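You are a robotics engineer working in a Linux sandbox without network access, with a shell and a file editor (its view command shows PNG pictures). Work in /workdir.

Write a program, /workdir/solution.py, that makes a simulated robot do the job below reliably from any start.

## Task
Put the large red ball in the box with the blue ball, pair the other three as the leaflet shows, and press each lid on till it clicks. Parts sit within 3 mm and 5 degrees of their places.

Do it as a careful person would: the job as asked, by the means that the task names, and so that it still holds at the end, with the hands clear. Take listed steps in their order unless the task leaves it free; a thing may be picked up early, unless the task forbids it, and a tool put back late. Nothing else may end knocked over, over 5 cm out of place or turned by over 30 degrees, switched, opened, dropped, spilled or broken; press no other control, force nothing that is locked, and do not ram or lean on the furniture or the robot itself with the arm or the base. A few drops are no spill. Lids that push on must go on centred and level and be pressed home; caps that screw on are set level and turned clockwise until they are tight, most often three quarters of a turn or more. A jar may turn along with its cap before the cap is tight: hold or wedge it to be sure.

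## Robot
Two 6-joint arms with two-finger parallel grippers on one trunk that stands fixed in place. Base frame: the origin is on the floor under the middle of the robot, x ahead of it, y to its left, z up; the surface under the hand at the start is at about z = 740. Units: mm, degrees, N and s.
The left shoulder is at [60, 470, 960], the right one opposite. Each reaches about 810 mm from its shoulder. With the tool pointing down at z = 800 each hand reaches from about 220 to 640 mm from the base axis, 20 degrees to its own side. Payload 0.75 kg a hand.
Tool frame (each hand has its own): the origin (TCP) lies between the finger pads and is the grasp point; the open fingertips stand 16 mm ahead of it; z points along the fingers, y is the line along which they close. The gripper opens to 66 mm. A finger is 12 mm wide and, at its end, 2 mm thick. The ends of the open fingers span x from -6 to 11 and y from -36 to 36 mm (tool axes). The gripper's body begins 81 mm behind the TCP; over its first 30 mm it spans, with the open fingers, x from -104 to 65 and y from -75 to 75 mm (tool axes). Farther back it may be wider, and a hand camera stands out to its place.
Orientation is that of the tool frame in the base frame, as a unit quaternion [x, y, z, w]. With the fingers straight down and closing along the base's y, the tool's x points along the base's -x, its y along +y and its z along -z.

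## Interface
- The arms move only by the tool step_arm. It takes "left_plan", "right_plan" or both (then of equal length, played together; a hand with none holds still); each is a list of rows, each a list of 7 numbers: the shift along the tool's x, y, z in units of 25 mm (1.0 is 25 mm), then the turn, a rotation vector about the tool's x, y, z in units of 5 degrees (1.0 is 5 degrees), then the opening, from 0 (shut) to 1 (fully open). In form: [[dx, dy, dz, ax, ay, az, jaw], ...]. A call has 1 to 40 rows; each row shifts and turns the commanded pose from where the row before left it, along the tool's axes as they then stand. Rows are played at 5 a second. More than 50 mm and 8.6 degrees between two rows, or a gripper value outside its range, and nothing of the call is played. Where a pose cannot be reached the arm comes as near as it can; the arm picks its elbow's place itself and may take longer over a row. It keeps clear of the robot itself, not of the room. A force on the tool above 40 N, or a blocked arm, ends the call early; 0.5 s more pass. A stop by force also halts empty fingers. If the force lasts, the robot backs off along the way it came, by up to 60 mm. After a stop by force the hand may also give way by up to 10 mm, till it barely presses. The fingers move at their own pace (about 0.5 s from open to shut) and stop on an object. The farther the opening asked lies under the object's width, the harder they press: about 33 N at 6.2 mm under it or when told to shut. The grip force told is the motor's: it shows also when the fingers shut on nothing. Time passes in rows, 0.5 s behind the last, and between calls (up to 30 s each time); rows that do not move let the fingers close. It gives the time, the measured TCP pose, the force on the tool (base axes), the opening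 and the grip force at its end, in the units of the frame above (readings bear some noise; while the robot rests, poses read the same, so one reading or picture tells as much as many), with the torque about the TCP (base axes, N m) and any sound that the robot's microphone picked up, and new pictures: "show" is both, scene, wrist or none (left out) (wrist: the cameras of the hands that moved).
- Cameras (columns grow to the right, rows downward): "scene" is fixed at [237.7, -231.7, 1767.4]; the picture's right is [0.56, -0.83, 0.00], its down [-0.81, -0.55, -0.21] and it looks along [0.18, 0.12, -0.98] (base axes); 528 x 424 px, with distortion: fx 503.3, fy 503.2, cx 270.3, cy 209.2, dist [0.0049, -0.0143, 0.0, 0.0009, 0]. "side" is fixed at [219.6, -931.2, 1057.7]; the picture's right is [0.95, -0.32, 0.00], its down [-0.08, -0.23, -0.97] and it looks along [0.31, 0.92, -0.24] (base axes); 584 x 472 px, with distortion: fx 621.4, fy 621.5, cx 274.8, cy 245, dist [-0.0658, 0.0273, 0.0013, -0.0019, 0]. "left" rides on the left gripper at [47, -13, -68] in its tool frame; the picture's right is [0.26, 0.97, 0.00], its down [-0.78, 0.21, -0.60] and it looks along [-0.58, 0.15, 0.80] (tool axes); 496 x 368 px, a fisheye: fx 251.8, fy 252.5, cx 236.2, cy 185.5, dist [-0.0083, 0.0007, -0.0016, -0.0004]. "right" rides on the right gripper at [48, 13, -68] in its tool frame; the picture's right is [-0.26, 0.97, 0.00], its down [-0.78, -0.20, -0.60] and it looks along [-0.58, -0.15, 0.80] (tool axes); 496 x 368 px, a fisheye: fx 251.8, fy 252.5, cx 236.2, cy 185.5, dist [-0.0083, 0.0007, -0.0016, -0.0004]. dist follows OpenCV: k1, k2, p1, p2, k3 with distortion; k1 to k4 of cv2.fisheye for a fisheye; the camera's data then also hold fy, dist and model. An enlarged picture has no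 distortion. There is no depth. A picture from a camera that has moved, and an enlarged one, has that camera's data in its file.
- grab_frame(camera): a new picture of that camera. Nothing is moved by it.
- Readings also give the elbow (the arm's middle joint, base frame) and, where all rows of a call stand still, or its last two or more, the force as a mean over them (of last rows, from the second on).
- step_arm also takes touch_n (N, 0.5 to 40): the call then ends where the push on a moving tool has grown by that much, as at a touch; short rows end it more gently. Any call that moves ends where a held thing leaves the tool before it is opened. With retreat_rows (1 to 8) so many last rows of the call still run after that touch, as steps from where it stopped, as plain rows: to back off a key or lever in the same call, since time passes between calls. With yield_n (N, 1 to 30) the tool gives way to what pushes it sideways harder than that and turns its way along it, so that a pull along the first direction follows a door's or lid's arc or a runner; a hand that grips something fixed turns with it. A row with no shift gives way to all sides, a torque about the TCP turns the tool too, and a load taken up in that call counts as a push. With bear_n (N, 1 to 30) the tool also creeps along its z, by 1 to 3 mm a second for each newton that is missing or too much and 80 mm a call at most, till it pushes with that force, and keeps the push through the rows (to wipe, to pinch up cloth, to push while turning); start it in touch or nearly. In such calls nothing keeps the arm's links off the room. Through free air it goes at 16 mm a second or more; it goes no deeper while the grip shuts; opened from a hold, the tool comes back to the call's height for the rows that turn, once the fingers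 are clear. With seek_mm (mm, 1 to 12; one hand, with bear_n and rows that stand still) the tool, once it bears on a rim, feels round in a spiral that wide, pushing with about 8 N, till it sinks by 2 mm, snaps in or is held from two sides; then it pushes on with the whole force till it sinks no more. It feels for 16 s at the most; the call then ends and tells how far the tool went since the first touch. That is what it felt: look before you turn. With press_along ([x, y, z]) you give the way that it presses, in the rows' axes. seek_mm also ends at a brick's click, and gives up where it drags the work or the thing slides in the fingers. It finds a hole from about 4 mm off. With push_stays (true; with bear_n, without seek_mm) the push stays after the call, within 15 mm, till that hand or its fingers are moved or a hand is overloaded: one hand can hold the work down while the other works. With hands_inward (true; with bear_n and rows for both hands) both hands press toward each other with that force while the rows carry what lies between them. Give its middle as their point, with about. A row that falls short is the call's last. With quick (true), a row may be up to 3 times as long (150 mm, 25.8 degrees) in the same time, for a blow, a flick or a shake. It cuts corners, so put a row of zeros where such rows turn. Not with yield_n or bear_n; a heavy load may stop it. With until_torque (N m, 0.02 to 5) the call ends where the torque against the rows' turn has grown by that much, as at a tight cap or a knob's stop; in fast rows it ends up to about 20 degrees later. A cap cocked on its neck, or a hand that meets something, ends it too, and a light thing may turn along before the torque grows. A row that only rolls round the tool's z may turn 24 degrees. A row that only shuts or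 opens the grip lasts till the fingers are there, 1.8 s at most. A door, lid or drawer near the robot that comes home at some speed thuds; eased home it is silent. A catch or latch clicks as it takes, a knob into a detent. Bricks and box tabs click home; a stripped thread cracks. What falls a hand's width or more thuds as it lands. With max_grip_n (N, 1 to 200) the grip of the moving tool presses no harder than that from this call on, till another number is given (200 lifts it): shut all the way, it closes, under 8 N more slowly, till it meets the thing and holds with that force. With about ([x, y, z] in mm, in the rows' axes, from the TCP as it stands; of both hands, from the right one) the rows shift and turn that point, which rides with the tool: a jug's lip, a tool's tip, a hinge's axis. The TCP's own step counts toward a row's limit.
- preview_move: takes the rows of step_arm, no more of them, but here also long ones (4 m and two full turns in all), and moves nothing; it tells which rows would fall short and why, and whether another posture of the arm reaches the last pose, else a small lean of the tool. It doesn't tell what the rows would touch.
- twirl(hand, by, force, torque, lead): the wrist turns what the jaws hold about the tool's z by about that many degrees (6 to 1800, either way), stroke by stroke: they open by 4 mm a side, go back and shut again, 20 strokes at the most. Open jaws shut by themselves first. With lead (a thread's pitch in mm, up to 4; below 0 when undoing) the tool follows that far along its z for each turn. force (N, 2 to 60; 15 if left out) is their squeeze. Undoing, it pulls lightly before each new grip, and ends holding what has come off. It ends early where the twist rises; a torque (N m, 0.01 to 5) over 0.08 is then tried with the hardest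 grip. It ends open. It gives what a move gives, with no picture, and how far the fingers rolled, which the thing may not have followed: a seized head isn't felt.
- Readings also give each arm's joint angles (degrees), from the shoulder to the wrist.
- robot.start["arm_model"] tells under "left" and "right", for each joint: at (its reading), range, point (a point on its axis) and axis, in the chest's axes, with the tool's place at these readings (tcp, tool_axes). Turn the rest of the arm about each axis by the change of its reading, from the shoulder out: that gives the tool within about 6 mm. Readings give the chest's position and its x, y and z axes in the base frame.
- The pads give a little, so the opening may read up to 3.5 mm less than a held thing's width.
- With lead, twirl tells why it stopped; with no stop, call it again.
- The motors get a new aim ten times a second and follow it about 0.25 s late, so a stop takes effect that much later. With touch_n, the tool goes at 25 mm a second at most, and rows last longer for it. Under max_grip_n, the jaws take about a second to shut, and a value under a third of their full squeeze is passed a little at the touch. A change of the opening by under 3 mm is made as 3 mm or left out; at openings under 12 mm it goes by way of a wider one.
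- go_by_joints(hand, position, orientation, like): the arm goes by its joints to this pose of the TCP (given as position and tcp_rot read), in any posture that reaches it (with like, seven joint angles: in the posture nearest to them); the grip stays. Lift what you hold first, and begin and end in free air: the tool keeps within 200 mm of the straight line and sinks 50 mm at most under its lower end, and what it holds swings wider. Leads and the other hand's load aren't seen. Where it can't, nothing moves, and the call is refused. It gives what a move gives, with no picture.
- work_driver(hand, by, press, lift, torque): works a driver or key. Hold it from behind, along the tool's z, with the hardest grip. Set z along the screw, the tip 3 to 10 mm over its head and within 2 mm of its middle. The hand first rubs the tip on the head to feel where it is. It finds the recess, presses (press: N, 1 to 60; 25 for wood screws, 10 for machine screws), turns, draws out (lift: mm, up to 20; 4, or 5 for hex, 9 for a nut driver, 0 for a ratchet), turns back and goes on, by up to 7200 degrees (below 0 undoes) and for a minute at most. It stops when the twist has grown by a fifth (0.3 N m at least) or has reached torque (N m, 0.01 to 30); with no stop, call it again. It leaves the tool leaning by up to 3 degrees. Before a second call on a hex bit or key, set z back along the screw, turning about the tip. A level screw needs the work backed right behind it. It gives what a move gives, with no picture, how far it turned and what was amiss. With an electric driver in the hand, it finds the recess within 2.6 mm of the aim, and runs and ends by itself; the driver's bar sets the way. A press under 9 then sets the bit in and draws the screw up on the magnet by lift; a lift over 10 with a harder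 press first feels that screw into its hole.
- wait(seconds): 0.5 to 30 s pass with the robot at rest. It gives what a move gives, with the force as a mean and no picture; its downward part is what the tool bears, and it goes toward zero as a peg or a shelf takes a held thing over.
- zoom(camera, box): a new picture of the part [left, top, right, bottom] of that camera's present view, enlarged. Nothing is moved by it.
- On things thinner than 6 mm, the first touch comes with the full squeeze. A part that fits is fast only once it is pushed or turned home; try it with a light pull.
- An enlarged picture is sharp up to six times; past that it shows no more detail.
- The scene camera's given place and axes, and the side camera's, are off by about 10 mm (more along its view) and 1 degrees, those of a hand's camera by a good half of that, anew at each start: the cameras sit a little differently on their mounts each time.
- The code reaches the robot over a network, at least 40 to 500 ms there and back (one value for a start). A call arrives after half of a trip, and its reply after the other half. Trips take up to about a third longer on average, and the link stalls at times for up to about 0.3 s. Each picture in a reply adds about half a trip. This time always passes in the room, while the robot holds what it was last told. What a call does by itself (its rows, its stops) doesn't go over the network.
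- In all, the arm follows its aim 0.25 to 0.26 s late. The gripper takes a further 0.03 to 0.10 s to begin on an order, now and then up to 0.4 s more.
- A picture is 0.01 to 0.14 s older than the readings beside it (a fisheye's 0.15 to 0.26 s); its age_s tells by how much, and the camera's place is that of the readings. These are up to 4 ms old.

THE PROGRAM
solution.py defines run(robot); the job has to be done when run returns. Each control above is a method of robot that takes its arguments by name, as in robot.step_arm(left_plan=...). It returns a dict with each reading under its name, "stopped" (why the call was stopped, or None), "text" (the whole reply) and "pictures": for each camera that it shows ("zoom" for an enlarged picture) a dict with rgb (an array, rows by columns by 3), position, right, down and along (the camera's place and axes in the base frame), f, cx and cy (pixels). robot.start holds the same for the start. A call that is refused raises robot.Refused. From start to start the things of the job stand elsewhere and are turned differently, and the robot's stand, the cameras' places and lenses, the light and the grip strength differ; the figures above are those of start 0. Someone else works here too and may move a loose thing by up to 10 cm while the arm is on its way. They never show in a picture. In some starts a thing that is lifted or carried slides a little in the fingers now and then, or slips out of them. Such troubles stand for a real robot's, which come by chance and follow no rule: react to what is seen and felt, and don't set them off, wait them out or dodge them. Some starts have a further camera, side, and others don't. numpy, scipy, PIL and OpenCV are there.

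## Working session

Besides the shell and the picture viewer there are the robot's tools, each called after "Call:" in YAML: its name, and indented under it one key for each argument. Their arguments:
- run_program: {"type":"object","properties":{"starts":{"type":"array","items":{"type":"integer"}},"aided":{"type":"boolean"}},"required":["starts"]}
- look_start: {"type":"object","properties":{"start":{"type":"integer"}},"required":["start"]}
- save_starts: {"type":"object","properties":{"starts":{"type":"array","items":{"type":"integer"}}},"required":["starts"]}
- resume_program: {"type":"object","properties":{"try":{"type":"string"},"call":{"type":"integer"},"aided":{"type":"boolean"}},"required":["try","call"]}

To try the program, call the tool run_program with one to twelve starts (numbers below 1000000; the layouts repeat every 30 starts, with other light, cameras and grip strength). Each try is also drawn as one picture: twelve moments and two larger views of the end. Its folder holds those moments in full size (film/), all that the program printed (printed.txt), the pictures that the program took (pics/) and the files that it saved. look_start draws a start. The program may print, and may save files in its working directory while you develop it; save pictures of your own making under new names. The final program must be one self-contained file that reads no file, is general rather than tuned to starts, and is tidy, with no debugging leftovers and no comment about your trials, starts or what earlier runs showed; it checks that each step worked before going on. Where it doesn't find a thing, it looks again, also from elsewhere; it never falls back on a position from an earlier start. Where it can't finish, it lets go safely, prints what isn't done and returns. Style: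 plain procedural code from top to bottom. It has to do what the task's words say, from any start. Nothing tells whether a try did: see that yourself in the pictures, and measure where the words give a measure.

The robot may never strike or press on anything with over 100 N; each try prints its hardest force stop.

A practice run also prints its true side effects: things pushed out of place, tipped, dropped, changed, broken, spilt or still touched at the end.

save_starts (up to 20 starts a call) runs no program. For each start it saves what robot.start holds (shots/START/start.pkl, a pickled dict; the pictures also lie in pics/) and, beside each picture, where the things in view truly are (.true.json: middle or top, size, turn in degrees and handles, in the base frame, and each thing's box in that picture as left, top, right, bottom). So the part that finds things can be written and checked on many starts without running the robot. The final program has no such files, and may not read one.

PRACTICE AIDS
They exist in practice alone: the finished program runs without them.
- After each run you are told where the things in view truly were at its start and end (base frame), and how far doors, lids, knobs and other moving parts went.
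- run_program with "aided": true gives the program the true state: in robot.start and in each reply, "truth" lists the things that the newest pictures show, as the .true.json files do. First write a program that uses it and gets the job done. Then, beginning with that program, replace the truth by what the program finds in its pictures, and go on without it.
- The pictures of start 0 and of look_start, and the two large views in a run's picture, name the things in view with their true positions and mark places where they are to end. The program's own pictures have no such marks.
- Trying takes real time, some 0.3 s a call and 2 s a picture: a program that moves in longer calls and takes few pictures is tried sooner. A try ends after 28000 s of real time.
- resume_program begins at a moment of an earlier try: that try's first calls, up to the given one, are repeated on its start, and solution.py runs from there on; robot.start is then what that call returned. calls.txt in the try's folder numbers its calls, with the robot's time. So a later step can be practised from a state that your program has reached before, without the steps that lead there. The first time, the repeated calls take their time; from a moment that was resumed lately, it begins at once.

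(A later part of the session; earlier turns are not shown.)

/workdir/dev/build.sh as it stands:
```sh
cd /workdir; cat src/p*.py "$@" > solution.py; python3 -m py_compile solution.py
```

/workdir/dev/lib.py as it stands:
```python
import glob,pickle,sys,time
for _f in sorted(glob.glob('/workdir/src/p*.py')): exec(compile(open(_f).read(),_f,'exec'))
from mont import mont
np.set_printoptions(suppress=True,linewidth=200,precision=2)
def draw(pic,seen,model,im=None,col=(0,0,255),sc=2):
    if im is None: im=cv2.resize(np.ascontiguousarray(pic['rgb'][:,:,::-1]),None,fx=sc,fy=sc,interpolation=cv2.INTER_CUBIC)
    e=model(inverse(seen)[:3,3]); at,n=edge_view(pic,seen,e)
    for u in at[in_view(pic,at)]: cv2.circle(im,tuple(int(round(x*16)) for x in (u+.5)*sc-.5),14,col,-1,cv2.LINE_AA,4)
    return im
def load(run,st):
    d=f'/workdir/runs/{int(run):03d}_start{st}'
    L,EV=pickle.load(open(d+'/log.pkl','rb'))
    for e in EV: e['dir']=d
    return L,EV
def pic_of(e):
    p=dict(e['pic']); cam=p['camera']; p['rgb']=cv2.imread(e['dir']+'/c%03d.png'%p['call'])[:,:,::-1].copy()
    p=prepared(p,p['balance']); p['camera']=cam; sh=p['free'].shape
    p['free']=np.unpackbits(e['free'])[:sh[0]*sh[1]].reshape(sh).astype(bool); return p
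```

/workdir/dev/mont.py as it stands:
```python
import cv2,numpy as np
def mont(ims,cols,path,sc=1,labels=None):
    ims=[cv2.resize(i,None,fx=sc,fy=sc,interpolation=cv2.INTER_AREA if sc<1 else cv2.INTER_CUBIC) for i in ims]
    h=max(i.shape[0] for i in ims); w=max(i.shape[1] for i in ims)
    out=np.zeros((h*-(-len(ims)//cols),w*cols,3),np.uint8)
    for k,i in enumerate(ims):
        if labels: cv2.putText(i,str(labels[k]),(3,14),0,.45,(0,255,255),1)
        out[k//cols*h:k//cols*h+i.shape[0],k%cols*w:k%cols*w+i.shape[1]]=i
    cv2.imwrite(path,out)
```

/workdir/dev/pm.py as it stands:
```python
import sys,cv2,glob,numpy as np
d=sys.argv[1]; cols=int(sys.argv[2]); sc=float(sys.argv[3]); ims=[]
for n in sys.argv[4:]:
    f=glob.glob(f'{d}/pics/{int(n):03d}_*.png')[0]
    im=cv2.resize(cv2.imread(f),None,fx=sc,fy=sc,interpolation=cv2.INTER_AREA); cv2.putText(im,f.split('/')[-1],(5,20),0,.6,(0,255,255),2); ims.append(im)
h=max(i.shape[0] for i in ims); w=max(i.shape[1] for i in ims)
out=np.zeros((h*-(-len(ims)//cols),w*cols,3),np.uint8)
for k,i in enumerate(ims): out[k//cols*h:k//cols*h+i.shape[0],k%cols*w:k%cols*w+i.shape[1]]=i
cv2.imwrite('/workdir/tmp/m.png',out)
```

```bash
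cd /workdir && grep -n -B14 -A8 "PRINT Trying" runs/046_start1023/notes.txt | cut -c1-150; for s in 1025 1027; do ls runs/045_start$s/pics | grep png | sed 's/.png//' | tr '\n' ' ' | cut -c700-2200; echo; done
```

```text
257-[267] lid 0.73 [451. -371. 749.] [5.3 -1.9 -0.3 -0. 0. -1.7]
258-[267] lid 0.45 [363. -114. 749.] [9.9 8.1 0.1 -0. 0. 11.5]
259-[270] sight True 0.76 939 [0.7 -0.1 0.3 -0.1 0. 0. ]
260-[270] lid 0.75 [349. -128. 750.] [1.9 -4. 0.6 0. 0. 0.2]
261-[270] lid 0.28 [193. -198. 749.] [-2.7 -1.8 -0. 0. -0. -0.6]
262-[270] lid 0.37 [191. -34. 749.] [-4.6 0.3 0. 0. -0. -1.3]
263-[272] sight True 0.84 706 [-0.2 0.7 0.2 -0.3 -0.2 0.1]
264-[272] lid 0.48 [349. -128. 749.] [3.1 -3.6 0.1 0. -0. -0.6]
265-[274] sight True 0.80 435 [-0.3 0.4 0.7 -0.3 -0.1 0.1]
266-[274] lid 0.60 [300. -232. 749.] [4. -4.1 -0.2 -0. 0. 0.7]
267-[274] lid 0.26 [362. -133. 749.] [5.1 -0.5 -0.2 0. -0. -1.5]
268-[274] LIDS [348. -126. 749. -5.] [449. -371. 749. -14.] [300. -232. 749. 31.]
269-[274] PICK_LID right [348. -126. 749.] [-0. -0.] q [49. 51. 77. 1. 53. 55.]
270-[279] lid 0.12 [346. -131. 748.] [-1.7 -5.5 -0.6 0. -0. 1.4]
271:[279] PRINT Trying again: a lid is not where it was
272-[281] lid 0.79 [276. -124. 749.] [-0.3 -9.9 -0.6 -0. -0. -3. ]
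273-[281] lid 0.67 [449. -371. 749.] [-0.8 -7.4 -0.4 -0. -0. 4.2]
274-[281] lid 0.44 [298. -231. 749.] [-0.8 -7.5 -0.8 -0. 0. 6.7]
275-[281] lid 0.44 [546. 392. 749.] [9.7 4.2 -0.5 0. 0. 0.4]
276-[281] lid 0.29 [186. 235. 750.] [-7.9 12.6 0.6 -0. -0. -0.7]
277-[284] sight True 0.54 839 [1.4 1.1 -0.3 -0.1 0.3 -0. ]
278-[287] sight True 0.70 1131 [0.5 -0.1 -0.4 -0.1 0.2 -0. ]
279-[287] lid 0.27 [191. 192. 749.] [-5.3 3.9 -0.4 -0. -0. -3.9]
_zoom 189_scene 193_right 196_right 200_right 206_right 210_right 216_right 229_scene 233_right 235_scene 236_scene 237_zoom 238_scene 239_zoom 240_scene 241_zoom 242_scene 243_zoom 244_scene 245_zoom 246_scene 247_zoom 248_scene 252_right 255_right 258_right 263_right 265_right 271_right 284_scene 288_right 291_right 294_right 299_right 302_right 306_right 318_scene 322_left 325_left 328_left 332_left 343_left 349_left 

m 218_scene 219_zoom 220_scene 221_zoom 222_scene 223_zoom 224_scene 228_left 231_left 235_left 239_left 241_left 243_left 252_left 266_left 271_left 283_scene 287_right 290_right 293_right 299_right 309_right 315_right 320_right 333_scene 337_right 340_right 343_right 350_right 352_right 356_right 368_scene 372_right 374_scene 375_scene 376_zoom 377_scene 378_zoom 379_scene 384_left 387_left 391_left 396_left 399_left 404_left 
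```

```bash
cd /workdir && python dev/pm.py runs/045_start1025 3 0.9 229 233 235 && cp tmp/m.png tmp/m1.png && python dev/pm.py runs/045_start1027 3 0.9 368 372 374 && cp tmp/m.png tmp/m2.png && python dev/show.py 46 1023 3 0.9 267 279 281 && python -c "
import cv2,sys; sys.path.insert(0,'dev')
from mont import mont
mont([cv2.imread(f'tmp/{n}.png') for n in ('m1','m2','m')],1,'tmp/m3.png')"; grep -n "\[267\]\|\[185\]\|LIDS" runs/046_start1023/notes.txt | cut -c1-150
```

```text
200:[185] lid 0.81 [348. -126. 749.] [-1.6 -7.6 -0.4 -0. 0. -5.4]
201:[185] lid 0.67 [449. -371. 749.] [-0.9 -7.4 -0.4 -0. -0. 4.3]
202:[185] lid 0.54 [578. -155. 749.] [8.9 0.2 -0.7 -0. -0. 1.8]
203:[185] lid 0.44 [298. -231. 749.] [-0.9 -7.4 -0.8 -0. 0. 7.2]
204:[185] lid 0.44 [546. 392. 749.] [9.6 4.1 -0.5 0. 0. 0.3]
223:[207] LIDS [348. -126. 749. -5.] [449. -371. 749. -14.] [576. -157. 749. -85.] [300. -232. 749. 31.]
256:[267] sight True 0.54 956 [0.6 -0.1 -1.3 0.1 -0. 0. ]
257:[267] lid 0.73 [451. -371. 749.] [5.3 -1.9 -0.3 -0. 0. -1.7]
258:[267] lid 0.45 [363. -114. 749.] [9.9 8.1 0.1 -0. 0. 11.5]
268:[274] LIDS [348. -126. 749. -5.] [449. -371. 749. -14.] [300. -232. 749. 31.]
293:[303] LIDS [276. -124. 749. -3.] [449. -371. 749. -14.] [300. -232. 749. 31.]
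350:[340] LIDS [276. -124. 749. -3.] [449. -371. 749. -14.] [300. -232. 749. 31.]
390:[396] LIDS [449. -371. 749. -14.] [299. -231. 749. 31.]
429:[458] LIDS [300. -231. 749. 31.]
```

View /workdir/tmp/m3.png

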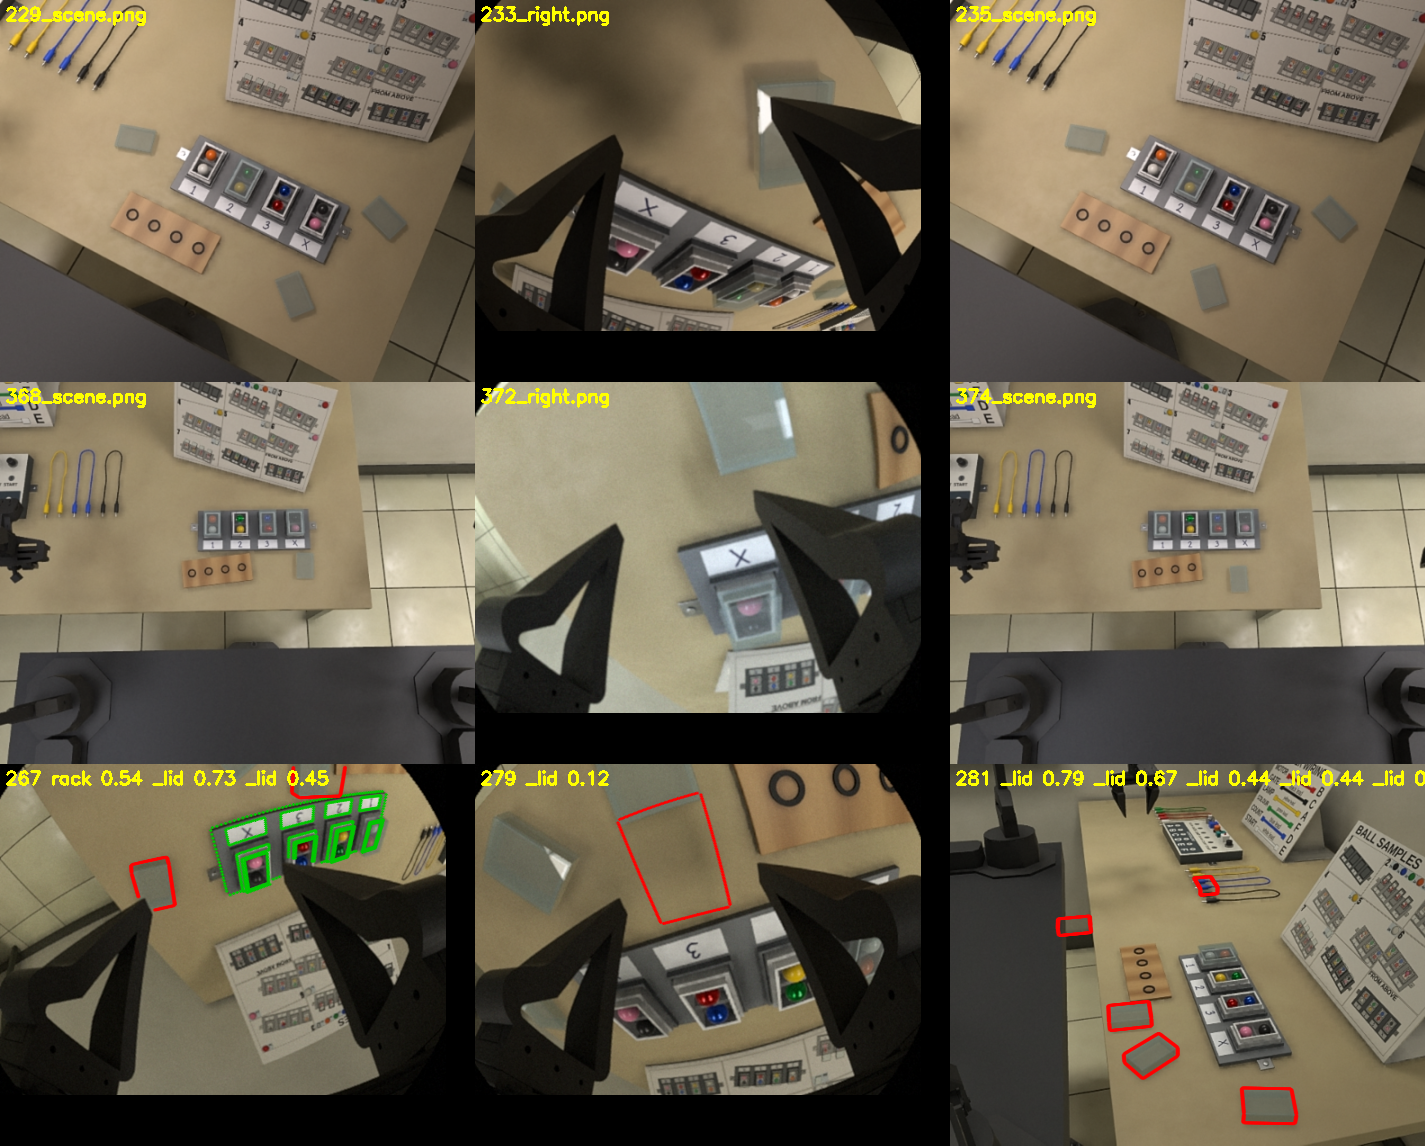

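```bash
cd /workdir && cp -r src tmp/src_047 && sh dev/build.sh && awk 'length>120' solution.py | wc -l; grep -c "development\|_wrap\|truth" solution.py; python -c "import solution" && md5sum solution.py
```

```text
0
0
a07e6f102a6b08c6dfda82a3e6fdd4ef  solution.py
```

Call:
run_program:
  starts: [1032,1033,1034,1035,1036,1037,1038,1039,1040,1041,1042,1043]

```text
start 1032: the program ran to its end; ended at 817 s after 325 calls; force stops 0; side effects: none; picture: runs/048_start1032/film.png
truly, at the start (base frame, mm): sample box middle [485.0, 80.0, 759.0], turned -90.0 degrees; large ball middle [502.0, 80.0, 763.0], turned -90.0 degrees; sample box middle [485.0, 0.0, 759.0], turned -90.0 degrees; large ball middle [502.0, 0.0, 763.0], turned -90.0 degrees; sample box middle [485.0, -80.0, 759.0], turned -90.0 degrees; large ball middle [502.0, -80.0, 763.0], turned -90.0 degrees; sample box middle [485.0, -160.0, 759.0], turned -90.0 degrees; large ball middle [502.0, -160.0, 763.0], turned -90.0 degrees; large ball middle [394.0, 140.0, 751.0], turned 117.0 degrees; large ball middle [412.0, 1.0, 759.0], turned -148.0 degrees; large ball middle [283.0, 89.0, 757.0], turned -38.0 degrees; large ball middle [340.0, 215.0, 751.0], turned 132.0 degrees; box lid middle [333.0, -84.0, 749.0], turned -110.0 degrees; box lid middle [375.0, -211.0, 749.0], turned 47.0 degrees; box lid middle [421.0, -321.0, 749.0], turned -103.0 degrees; box lid middle [541.0, -279.0, 749.0], turned -173.0 degrees
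truly, at the end (base frame, mm): sample box middle [485.0, 80.0, 759.0], turned -90.0 degrees; large ball middle [501.0, 80.0, 763.0], turned -90.0 degrees; sample box middle [485.0, 0.0, 759.0], turned -90.0 degrees; large ball middle [501.0, 0.0, 763.0], turned -90.0 degrees; sample box middle [485.0, -80.0, 759.0], turned -90.0 degrees; large ball middle [501.0, -80.0, 763.0], turned -90.0 degrees; sample box middle [485.0, -160.0, 759.0], turned -90.0 degrees; large ball middle [501.0, -160.0, 763.0], turned -90.0 degrees; large ball middle [468.0, 80.0, 763.0], turned -37.0 degrees; large ball middle [469.0, 0.0, 763.0], turned 10.0 degrees; large ball middle [468.0, -81.0, 763.0], turned 78.0 degrees; large ball middle [469.0, -160.0, 763.0], turned 98.0 degrees; box lid middle [485.0, 81.0, 773.0], turned -90.0 degrees; box lid middle [485.0, -80.0, 772.0], turned -90.0 degrees; box lid middle [485.0, -160.0, 772.0], turned -90.0 degrees; box lid middle [485.0, 0.0, 772.0], turned 90.0 degrees

start 1033: the program ran to its end; ended at 874 s after 321 calls; force stops 0; side effects: none; picture: runs/048_start1033/film.png
truly, at the start (base frame, mm): sample box middle [535.0, 130.0, 759.0], turned -90.0 degrees; large ball middle [552.0, 130.0, 763.0], turned -90.0 degrees; sample box middle [535.0, 50.0, 759.0], turned -90.0 degrees; large ball middle [552.0, 50.0, 763.0], turned -90.0 degrees; sample box middle [535.0, -30.0, 759.0], turned -90.0 degrees; large ball middle [552.0, -30.0, 763.0], turned -90.0 degrees; sample box middle [535.0, -110.0, 759.0], turned -90.0 degrees; large ball middle [552.0, -110.0, 763.0], turned -90.0 degrees; large ball middle [575.0, -244.0, 751.0], turned -149.0 degrees; large ball middle [475.0, 231.0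, 751.0], turned -168.0 degrees; large ball middle [357.0, 25.0, 751.0], turned 25.0 degrees; large ball middle [446.0, 38.0, 751.0], turned 103.0 degrees; box lid middle [375.0, -30.0, 749.0], turned -86.0 degrees; box lid middle [351.0, -122.0, 749.0], turned 156.0 degrees; box lid middle [418.0, -224.0, 749.0], turned -4.0 degrees; box lid middle [667.0, -210.0, 749.0], turned -64.0 degrees
truly, at the end (base frame, mm): sample box middle [535.0, 130.0, 759.0], turned -90.0 degrees; large ball middle [551.0, 130.0, 763.0], turned -90.0 degrees; sample box middle [535.0, 50.0, 759.0], turned -90.0 degrees; large ball middle [552.0, 50.0, 763.0], turned -90.0 degrees; sample box middle [535.0, -30.0, 759.0], turned -90.0 degrees; large ball middle [551.0, -30.0, 763.0], turned -90.0 degrees; sample box middle [535.0, -110.0, 759.0], turned -90.0 degrees; large ball middle [551.0, -110.0, 763.0], turned -90.0 degrees; large ball middle [519.0, 130.0, 763.0], turned 13.0 degrees; large ball middle [519.0, 50.0, 763.0], turned -17.0 degrees; large ball middle [518.0, -30.0, 763.0], turned -38.0 degrees; large ball middle [518.0, -109.0, 763.0], turned 73.0 degrees; box lid middle [535.0, 130.0, 772.0], turned -90.0 degrees; box lid middle [535.0, 50.0, 772.0], turned -90.0 degrees; box lid middle [535.0, -30.0, 772.0], turned 90.0 degrees; box lid middle [535.0, -110.0, 772.0], turned -90.0 degrees

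start 1034: the program ran to its end; ended at 787 s after 315 calls; force stops 0; side effects: none; picture: runs/048_start1034/film.png
truly, at the start (base frame, mm): sample box middle [485.0, 130.0, 759.0], turned -90.0 degrees; large ball middle [501.0, 130.0, 763.0], turned -90.0 degrees; sample box middle [485.0, 50.0, 759.0], turned -90.0 degrees; large ball middle [501.0, 50.0, 763.0], turned -90.0 degrees; sample box middle [485.0, -30.0, 759.0], turned -90.0 degrees; large ball middle [502.0, -30.0, 763.0], turned -90.0 degrees; sample box middle [485.0, -110.0, 759.0], turned -90.0 degrees; large ball middle [502.0, -110.0, 763.0], turned -90.0 degrees; large ball middle [327.0, -105.0, 751.0], turned -38.0 degrees; large ball middle [343.0, 112.0, 757.0], turned -36.0 degrees; large ball middle [392.0, -25.0, 751.0], turned -18.0 degrees; large ball middle [395.0, 291.0, 751.0], turned 42.0 degrees; box lid middle [325.0, -31.0, 749.0], turned -89.0 degrees; box lid middle [536.0, -235.0, 749.0], turned 88.0 degrees; box lid middle [292.0, -205.0, 749.0], turned 84.0 degrees; box lid middle [416.0, -252.0, 749.0], turned -88.0 degrees
truly, at the end (base frame, mm): sample box middle [485.0, 130.0, 759.0], turned -90.0 degrees; large ball middle [502.0, 130.0, 763.0], turned -90.0 degrees; sample box middle [485.0, 50.0, 759.0], turned -90.0 degrees; large ball middle [501.0, 50.0, 763.0], turned -90.0 degrees; sample box middle [485.0, -30.0, 759.0], turned -90.0 degrees; large ball middle [502.0, -30.0, 763.0], turned -90.0 degrees; sample box middle [485.0, -110.0, 759.0], turned -90.0 degrees; large ball middle [501.0, -110.0, 763.0], turned -90.0 degrees; large ball middle [469.0, 130.0, 763.0], turned 81.0 degrees; large ball middle [467.0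, 50.0, 763.0], turned 119.0 degrees; large ball middle [468.0, -30.0, 763.0], turned -172.0 degrees; large ball middle [468.0, -110.0, 763.0], turned -166.0 degrees; box lid middle [485.0, 130.0, 772.0], turned -90.0 degrees; box lid middle [485.0, -30.0, 772.0], turned 90.0 degrees; box lid middle [485.0, 50.0, 772.0], turned -90.0 degrees; box lid middle [485.0, -110.0, 772.0], turned 90.0 degrees

start 1035: the program ran to its end; ended at 880 s after 360 calls; force stops 0; side effects: none; picture: runs/048_start1035/film.png
truly, at the start (base frame, mm): sample box middle [535.0, 30.0, 759.0], turned -90.0 degrees; large ball middle [552.0, 30.0, 763.0], turned -90.0 degrees; sample box middle [535.0, -50.0, 759.0], turned -90.0 degrees; large ball middle [552.0, -50.0, 763.0], turned -90.0 degrees; sample box middle [535.0, -130.0, 759.0], turned -90.0 degrees; large ball middle [552.0, -130.0, 763.0], turned -90.0 degrees; sample box middle [535.0, -210.0, 759.0], turned -90.0 degrees; large ball middle [552.0, -210.0, 763.0], turned -90.0 degrees; large ball middle [308.0, -59.0, 751.0], turned 26.0 degrees; large ball middle [478.0, 229.0, 751.0], turned 56.0 degrees; large ball middle [641.0, 48.0, 751.0], turned 153.0 degrees; large ball middle [652.0, -97.0, 751.0], turned -40.0 degrees; box lid middle [397.0, -119.0, 749.0], turned -76.0 degrees; box lid middle [361.0, -219.0, 749.0], turned 165.0 degrees; box lid middle [453.0, -303.0, 749.0], turned -119.0 degrees; box lid middle [573.0, -335.0, 749.0], turned -131.0 degrees
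truly, at the end (base frame, mm): sample box middle [535.0, 30.0, 759.0], turned -90.0 degrees; large ball middle [551.0, 30.0, 763.0], turned -90.0 degrees; sample box middle [535.0, -50.0, 759.0], turned -90.0 degrees; large ball middle [551.0, -50.0, 763.0], turned -90.0 degrees; sample box middle [535.0, -130.0, 759.0], turned -90.0 degrees; large ball middle [551.0, -131.0, 763.0], turned -90.0 degrees; sample box middle [535.0, -210.0, 759.0], turned -90.0 degrees; large ball middle [551.0, -210.0, 763.0], turned -90.0 degrees; large ball middle [517.0, 29.0, 763.0], turned -122.0 degrees; large ball middle [517.0, -50.0, 763.0], turned -149.0 degrees; large ball middle [518.0, -131.0, 763.0], turned -12.0 degrees; large ball middle [518.0, -210.0, 763.0], turned 63.0 degrees; box lid middle [535.0, -130.0, 772.0], turned 90.0 degrees; box lid middle [535.0, -51.0, 773.0], turned -90.0 degrees; box lid middle [535.0, -210.0, 772.0], turned -90.0 degrees; box lid middle [535.0, 30.0, 772.0], turned 90.0 degrees
Trying again: a lid is not where it was

start 1036: the program ran to its end; ended at 919 s after 359 calls; force stops 0; side effects: none; picture: runs/048_start1036/film.png
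truly, at the start (base frame, mm): sample box middle [485.0, 130.0, 759.0], turned -90.0 degrees; large ball middle [501.0, 130.0, 763.0], turned -90.0 degrees; sample box middle [485.0, 50.0, 759.0], turned -90.0 degrees; large ball middle [501.0, 50.0, 763.0], turned -90.0 degrees; sample box middle [485.0, -30.0, 759.0], turned -90.0 degrees; large ball middle [502.0, -30.0, 763.0], turned -90.0 degrees; sample box middle [485.0, -110.0, 759.0], turned -90.0 degrees; large ball middle [502.0, -110.0, 763.0], turned -90.0 degrees; large ball middle [588.0, 179.0, 751.0], turned -164.0 degrees; large ball middle [450.0, 235.0, 751.0], turned -150.0 degrees; large ball middle [331.0, 316.0, 751.0], turned -43.0 degrees; large ball middle [560.0, 62.0, 751.0], turned -91.0 degrees; box lid middle [367.0, -80.0, 749.0], turned -83.0 degrees; box lid middle [570.0, -37.0, 749.0], turned 178.0 degrees; box lid middle [316.0, -250.0, 749.0], turned -54.0 degrees; box lid middle [464.0, -242.0, 749.0], turned 102.0 degrees
truly, at the end (base frame, mm): sample box middle [484.0, 131.0, 759.0], turned -90.0 degrees; large ball middle [501.0, 131.0, 763.0], turned -90.0 degrees; sample box middle [485.0, 51.0, 759.0], turned -90.0 degrees; large ball middle [501.0, 51.0, 763.0], turned -90.0 degrees; sample box middle [485.0, -30.0, 759.0], turned -90.0 degrees; large ball middle [501.0, -30.0, 763.0], turned -90.0 degrees; sample box middle [485.0, -110.0, 759.0], turned -90.0 degrees; large ball middle [501.0, -110.0, 763.0], turned -90.0 degrees; large ball middle [468.0, 130.0, 763.0], turned 51.0 degrees; large ball middle [469.0, 50.0, 763.0], turned 4.0 degrees; large ball middle [468.0, -30.0, 763.0], turned 103.0 degrees; large ball middle [468.0, -110.0, 763.0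], turned 66.0 degrees; box lid middle [485.0, 51.0, 772.0], turned 90.0 degrees; box lid middle [484.0, 131.0, 772.0], turned 90.0 degrees; box lid middle [485.0, -110.0, 773.0], turned -90.0 degrees; box lid middle [485.0, -30.0, 772.0], turned -90.0 degrees

start 1037: the program ran to its end; ended at 1102 s after 387 calls; force stops 0; side effects: none; picture: runs/048_start1037/film.png
truly, at the start (base frame, mm): sample box middle [485.0, 80.0, 759.0], turned -90.0 degrees; large ball middle [502.0, 80.0, 763.0], turned -90.0 degrees; sample box middle [485.0, 0.0, 759.0], turned -90.0 degrees; large ball middle [502.0, 0.0, 763.0], turned -90.0 degrees; sample box middle [485.0, -80.0, 759.0], turned -90.0 degrees; large ball middle [502.0, -80.0, 763.0], turned -90.0 degrees; sample box middle [485.0, -160.0, 759.0], turned -90.0 degrees; large ball middle [502.0, -160.0, 763.0], turned -90.0 degrees; large ball middle [591.0, -185.0, 751.0], turned -156.0 degrees; large ball middle [373.0, 221.0, 751.0], turned 133.0 degrees; large ball middle [302.0, 260.0, 751.0], turned 177.0 degrees; large ball middle [565.0, 75.0, 751.0], turned -48.0 degrees; box lid middle [578.0, -30.0, 749.0], turned -159.0 degrees; box lid middle [332.0, -74.0, 749.0], turned 12.0 degrees; box lid middle [379.0, -252.0, 749.0], turned 3.0 degrees; box lid middle [610.0, -321.0, 749.0], turned -110.0 degrees
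truly, at the end (base frame, mm): sample box middle [485.0, 80.0, 759.0], turned -90.0 degrees; large ball middle [501.0, 80.0, 763.0], turned -89.0 degrees; sample box middle [484.0, -1.0, 759.0], turned -90.0 degrees; large ball middle [501.0, -1.0, 763.0], turned -89.0 degrees; sample box middle [485.0, -80.0, 759.0], turned -90.0 degrees; large ball middle [501.0, -81.0, 763.0], turned -90.0 degrees; sample box middle [485.0, -160.0, 759.0], turned -90.0 degrees; large ball middle [501.0, -160.0, 763.0], turned -90.0 degrees; large ball middle [469.0, 81.0, 763.0], turned 68.0 degrees; large ball middle [468.0, -1.0, 763.0], turned -80.0 degrees; large ball middle [468.0, -82.0, 763.0], turned -33.0 degrees; large ball middle [468.0, -160.0, 763.0], turned -60.0 degrees; box lid middle [485.0, 80.0, 772.0], turned 90.0 degrees; box lid middle [485.0, -80.0, 772.0], turned -90.0 degrees; box lid middle [485.0, -160.0, 772.0], turned -90.0 degrees; box lid middle [485.0, 0.0, 773.0], turned -90.0 degrees

start 1038: the program ran to its end; ended at 964 s after 351 calls; force stops 0; side effects: none; picture: runs/048_start1038/film.png
truly, at the start (base frame, mm): sample box middle [535.0, 80.0, 759.0], turned -90.0 degrees; large ball middle [552.0, 80.0, 763.0], turned -90.0 degrees; sample box middle [535.0, 0.0, 759.0], turned -90.0 degrees; large ball middle [552.0, 0.0, 763.0], turned -90.0 degrees; sample box middle [535.0, -80.0, 759.0], turned -90.0 degrees; large ball middle [552.0, -80.0, 763.0], turned -90.0 degrees; sample box middle [535.0, -160.0, 759.0], turned -90.0 degrees; large ball middle [552.0, -160.0, 763.0], turned -90.0 degrees; large ball middle [487.0, -254.0, 751.0], turned 145.0 degrees; large ball middle [399.0, 268.0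, 751.0], turned -137.0 degrees; large ball middle [468.0, 115.0, 759.0], turned -147.0 degrees; large ball middle [308.0, -24.0, 751.0], turned 90.0 degrees; box lid middle [377.0, -61.0, 749.0], turned -81.0 degrees; box lid middle [411.0, -156.0, 749.0], turned -79.0 degrees; box lid middle [400.0, -306.0, 749.0], turned 118.0 degrees; box lid middle [560.0, -298.0, 749.0], turned -42.0 degrees
truly, at the end (base frame, mm): sample box middle [535.0, 80.0, 759.0], turned -90.0 degrees; large ball middle [551.0, 80.0, 763.0], turned -90.0 degrees; sample box middle [534.0, -1.0, 759.0], turned -90.0 degrees; large ball middle [551.0, 0.0, 763.0], turned -90.0 degrees; sample box middle [535.0, -80.0, 759.0], turned -90.0 degrees; large ball middle [551.0, -80.0, 763.0], turned -90.0 degrees; sample box middle [535.0, -160.0, 759.0], turned -90.0 degrees; large ball middle [551.0, -160.0, 763.0], turned -90.0 degrees; large ball middle [518.0, 80.0, 763.0], turned -9.0 degrees; large ball middle [518.0, -1.0, 763.0], turned 17.0 degrees; large ball middle [518.0, -80.0, 763.0], turned -93.0 degrees; large ball middle [518.0, -160.0, 763.0], turned -120.0 degrees; box lid middle [535.0, -160.0, 772.0], turned 90.0 degrees; box lid middle [535.0, -80.0, 772.0], turned 90.0 degrees; box lid middle [535.0, 80.0, 772.0], turned -90.0 degrees; box lid middle [534.0, -1.0, 772.0], turned -90.0 degrees

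start 1039: the program ran to its end; ended at 813 s after 319 calls; force stops 0; side effects: none; picture: runs/048_start1039/film.png
truly, at the start (base frame, mm): sample box middle [485.0, 130.0, 759.0], turned -90.0 degrees; large ball middle [502.0, 130.0, 763.0], turned -90.0 degrees; sample box middle [485.0, 50.0, 759.0], turned -90.0 degrees; large ball middle [502.0, 50.0, 763.0], turned -90.0 degrees; sample box middle [485.0, -30.0, 759.0], turned -90.0 degrees; large ball middle [502.0, -30.0, 763.0], turned -90.0 degrees; sample box middle [485.0, -110.0, 759.0], turned -90.0 degrees; large ball middle [502.0, -110.0, 763.0], turned -90.0 degrees; large ball middle [271.0, -10.0, 751.0], turned -79.0 degrees; large ball middle [329.0, 116.0, 757.0], turned 3.0 degrees; large ball middle [268.0, 116.0, 751.0], turned 18.0 degrees; large ball middle [454.0, 234.0, 751.0], turned -121.0 degrees; box lid middle [362.0, -20.0, 749.0], turned 128.0 degrees; box lid middle [334.0, -127.0, 749.0], turned 116.0 degrees; box lid middle [564.0, -197.0, 749.0], turned 133.0 degrees; box lid middle [358.0, -240.0, 749.0], turned 16.0 degrees
truly, at the end (base frame, mm): sample box middle [485.0, 130.0, 759.0], turned -90.0 degrees; large ball middle [502.0, 130.0, 763.0], turned -90.0 degrees; sample box middle [485.0, 50.0, 759.0], turned -90.0 degrees; large ball middle [501.0, 50.0, 763.0], turned -90.0 degrees; sample box middle [485.0, -31.0, 759.0], turned -90.0 degrees; large ball middle [501.0, -30.0, 763.0], turned -90.0 degrees; sample box middle [485.0, -110.0, 759.0], turned -90.0 degrees; large ball middle [501.0, -110.0, 763.0], turned -90.0 degrees; large ball middle [469.0, 129.0, 763.0], turned 129.0 degrees; large ball middle [468.0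, 50.0, 763.0], turned -154.0 degrees; large ball middle [468.0, -31.0, 763.0], turned 171.0 degrees; large ball middle [468.0, -111.0, 763.0], turned 28.0 degrees; box lid middle [485.0, 50.0, 772.0], turned -90.0 degrees; box lid middle [485.0, -110.0, 772.0], turned -90.0 degrees; box lid middle [485.0, 130.0, 772.0], turned -90.0 degrees; box lid middle [484.0, -31.0, 773.0], turned -90.0 degrees

start 1040: the program ran to its end; ended at 765 s after 322 calls; force stops 0; side effects: none; picture: runs/048_start1040/film.png
truly, at the start (base frame, mm): sample box middle [485.0, 230.0, 759.0], turned -90.0 degrees; large ball middle [502.0, 230.0, 763.0], turned -90.0 degrees; sample box middle [485.0, 150.0, 759.0], turned -90.0 degrees; large ball middle [502.0, 150.0, 763.0], turned -90.0 degrees; sample box middle [485.0, 70.0, 759.0], turned -90.0 degrees; large ball middle [502.0, 70.0, 763.0], turned -90.0 degrees; sample box middle [485.0, -10.0, 759.0], turned -90.0 degrees; large ball middle [502.0, -10.0, 763.0], turned -90.0 degrees; large ball middle [578.0, 144.0, 751.0], turned -131.0 degrees; large ball middle [571.0, 299.0, 751.0], turned -43.0 degrees; large ball middle [535.0, 363.0, 751.0], turned -49.0 degrees; large ball middle [410.0, 399.0, 751.0], turned 23.0 degrees; box lid middle [337.0, 80.0, 749.0], turned -173.0 degrees; box lid middle [306.0, -127.0, 749.0], turned 46.0 degrees; box lid middle [350.0, -28.0, 749.0], turned 88.0 degrees; box lid middle [624.0, -119.0, 749.0], turned -4.0 degrees
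truly, at the end (base frame, mm): sample box middle [485.0, 230.0, 759.0], turned -90.0 degrees; large ball middle [501.0, 230.0, 763.0], turned -90.0 degrees; sample box middle [485.0, 150.0, 759.0], turned -90.0 degrees; large ball middle [501.0, 150.0, 763.0], turned -90.0 degrees; sample box middle [485.0, 70.0, 759.0], turned -90.0 degrees; large ball middle [501.0, 70.0, 763.0], turned -90.0 degrees; sample box middle [485.0, -10.0, 759.0], turned -90.0 degrees; large ball middle [502.0, -9.0, 763.0], turned -90.0 degrees; large ball middle [468.0, 230.0, 763.0], turned 138.0 degrees; large ball middle [468.0, 149.0, 763.0], turned -17.0 degrees; large ball middle [468.0, 70.0, 763.0], turned 97.0 degrees; large ball middle [469.0, -10.0, 763.0], turned 176.0 degrees; box lid middle [485.0, 230.0, 772.0], turned -90.0 degrees; box lid middle [485.0, -10.0, 772.0], turned -90.0 degrees; box lid middle [485.0, 150.0, 772.0], turned -90.0 degrees; box lid middle [485.0, 70.0, 772.0], turned 90.0 degrees

start 1041: the program ran to its end; ended at 722 s after 300 calls; force stops 0; side effects: none; picture: runs/048_start1041/film.png
truly, at the start (base frame, mm): sample box middle [485.0, 130.0, 759.0], turned -90.0 degrees; large ball middle [502.0, 130.0, 763.0], turned -90.0 degrees; sample box middle [485.0, 50.0, 759.0], turned -90.0 degrees; large ball middle [502.0, 50.0, 763.0], turned -90.0 degrees; sample box middle [485.0, -30.0, 759.0], turned -90.0 degrees; large ball middle [502.0, -30.0, 763.0], turned -90.0 degrees; sample box middle [485.0, -110.0, 759.0], turned -90.0 degrees; large ball middle [502.0, -110.0, 763.0], turned -90.0 degrees; large ball middle [261.0, -25.0, 751.0], turned -113.0 degrees; large ball middle [572.0,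 56.0, 751.0], turned -148.0 degrees; large ball middle [279.0, 55.0, 757.0], turned -16.0 degrees; large ball middle [470.0, 271.0, 751.0], turned -49.0 degrees; box lid middle [352.0, -37.0, 749.0], turned -80.0 degrees; box lid middle [319.0, -124.0, 749.0], turned 63.0 degrees; box lid middle [638.0, -175.0, 749.0], turned 168.0 degrees; box lid middle [304.0, -233.0, 749.0], turned -43.0 degrees
truly, at the end (base frame, mm): sample box middle [485.0, 130.0, 759.0], turned -90.0 degrees; large ball middle [501.0, 130.0, 763.0], turned -90.0 degrees; sample box middle [485.0, 50.0, 759.0], turned -90.0 degrees; large ball middle [501.0, 50.0, 763.0], turned -90.0 degrees; sample box middle [485.0, -30.0, 759.0], turned -90.0 degrees; large ball middle [501.0, -30.0, 763.0], turned -90.0 degrees; sample box middle [485.0, -110.0, 759.0], turned -90.0 degrees; large ball middle [502.0, -110.0, 763.0], turned -90.0 degrees; large ball middle [468.0, 131.0, 763.0], turned -67.0 degrees; large ball middle [468.0, 50.0, 763.0], turned -164.0 degrees; large ball middle [469.0, -31.0, 763.0], turned 133.0 degrees; large ball middle [468.0, -110.0, 763.0], turned 86.0 degrees; box lid middle [485.0, 50.0, 772.0], turned -90.0 degrees; box lid middle [485.0, 130.0, 772.0], turned 90.0 degrees; box lid middle [485.0, -30.0, 772.0], turned 90.0 degrees; box lid middle [485.0, -110.0, 772.0], turned -90.0 degrees

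start 1042: the program ran to its end; ended at 771 s after 324 calls; force stops 0; side effects: none; picture: runs/048_start1042/film.png
truly, at the start (base frame, mm): sample box middle [485.0, 30.0, 759.0], turned -90.0 degrees; large ball middle [502.0, 30.0, 763.0], turned -90.0 degrees; sample box middle [485.0, -50.0, 759.0], turned -90.0 degrees; large ball middle [502.0, -50.0, 763.0], turned -90.0 degrees; sample box middle [485.0, -130.0, 759.0], turned -90.0 degrees; large ball middle [502.0, -130.0, 763.0], turned -90.0 degrees; sample box middle [485.0, -210.0, 759.0], turned -90.0 degrees; large ball middle [502.0, -210.0, 763.0], turned -90.0 degrees; large ball middle [326.0, 45.0, 757.0], turned 115.0 degrees; large ball middle [341.0, 211.0, 751.0], turned 19.0 degrees; large ball middle [273.0, -146.0, 751.0], turned 104.0 degrees; large ball middle [414.0, 222.0, 751.0], turned 58.0 degrees; box lid middle [351.0, -139.0, 749.0], turned 108.0 degrees; box lid middle [506.0, -331.0, 749.0], turned 129.0 degrees; box lid middle [321.0, -317.0, 749.0], turned 77.0 degrees; box lid middle [320.0, -238.0, 749.0], turned 103.0 degrees
truly, at the end (base frame, mm): sample box middle [485.0, 30.0, 759.0], turned -90.0 degrees; large ball middle [501.0, 29.0, 763.0], turned -90.0 degrees; sample box middle [485.0, -50.0, 759.0], turned -90.0 degrees; large ball middle [501.0, -50.0, 763.0], turned -90.0 degrees; sample box middle [485.0, -130.0, 759.0], turned -90.0 degrees; large ball middle [501.0, -131.0, 763.0], turned -90.0 degrees; sample box middle [485.0, -210.0, 759.0], turned -90.0 degrees; large ball middle [501.0, -210.0, 763.0], turned -90.0 degrees; large ball middle [469.0, 30.0, 763.0], turned -98.0 degrees; large ball middle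 [468.0, -50.0, 763.0], turned 171.0 degrees; large ball middle [468.0, -131.0, 763.0], turned -107.0 degrees; large ball middle [469.0, -211.0, 763.0], turned -149.0 degrees; box lid middle [485.0, -130.0, 772.0], turned -90.0 degrees; box lid middle [485.0, -50.0, 772.0], turned -90.0 degrees; box lid middle [485.0, 30.0, 772.0], turned -90.0 degrees; box lid middle [485.0, -210.0, 772.0], turned 90.0 degrees
Trying again: a lid is not where it was

start 1043: the program ran to its end; ended at 862 s after 349 calls; force stops 0; side effects: none; picture: runs/048_start1043/film.png
truly, at the start (base frame, mm): sample box middle [485.0, 230.0, 759.0], turned -90.0 degrees; large ball middle [502.0, 230.0, 763.0], turned -90.0 degrees; sample box middle [485.0, 150.0, 759.0], turned -90.0 degrees; large ball middle [502.0, 150.0, 763.0], turned -90.0 degrees; sample box middle [485.0, 70.0, 759.0], turned -90.0 degrees; large ball middle [502.0, 70.0, 763.0], turned -90.0 degrees; sample box middle [485.0, -10.0, 759.0], turned -90.0 degrees; large ball middle [502.0, -10.0, 763.0], turned -90.0 degrees; large ball middle [463.0, 358.0, 751.0], turned 20.0 degrees; large ball middle [388.0, 186.0, 751.0], turned -97.0 degrees; large ball middle [374.0, -45.0, 751.0], turned -34.0 degrees; large ball middle [265.0, 275.0, 757.0], turned -149.0 degrees; box lid middle [320.0, 77.0, 749.0], turned -86.0 degrees; box lid middle [554.0, -112.0, 749.0], turned 54.0 degrees; box lid middle [298.0, -96.0, 749.0], turned -165.0 degrees; box lid middle [405.0, -131.0, 749.0], turned 133.0 degrees
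truly, at the end (base frame, mm): sample box middle [485.0, 230.0, 759.0], turned -90.0 degrees; large ball middle [501.0, 230.0, 763.0], turned -90.0 degrees; sample box middle [485.0, 150.0, 759.0], turned -90.0 degrees; large ball middle [501.0, 150.0, 763.0], turned -90.0 degrees; sample box middle [485.0, 70.0, 759.0], turned -90.0 degrees; large ball middle [501.0, 70.0, 763.0], turned -90.0 degrees; sample box middle [485.0, -10.0, 759.0], turned -90.0 degrees; large ball middle [501.0, -10.0, 763.0], turned -90.0 degrees; large ball middle [469.0, 230.0, 763.0], turned -126.0 degrees; large ball middle [468.0, 151.0, 763.0], turned 115.0 degrees; large ball middle [468.0, 71.0, 763.0], turned 28.0 degrees; large ball middle [468.0, -11.0, 763.0], turned 5.0 degrees; box lid middle [484.0, 230.0, 773.0], turned -90.0 degrees; box lid middle [485.0, 151.0, 773.0], turned -90.0 degrees; box lid middle [485.0, 70.0, 772.0], turned -90.0 degrees; box lid middle [485.0, -10.0, 772.0], turned -90.0 degrees
```

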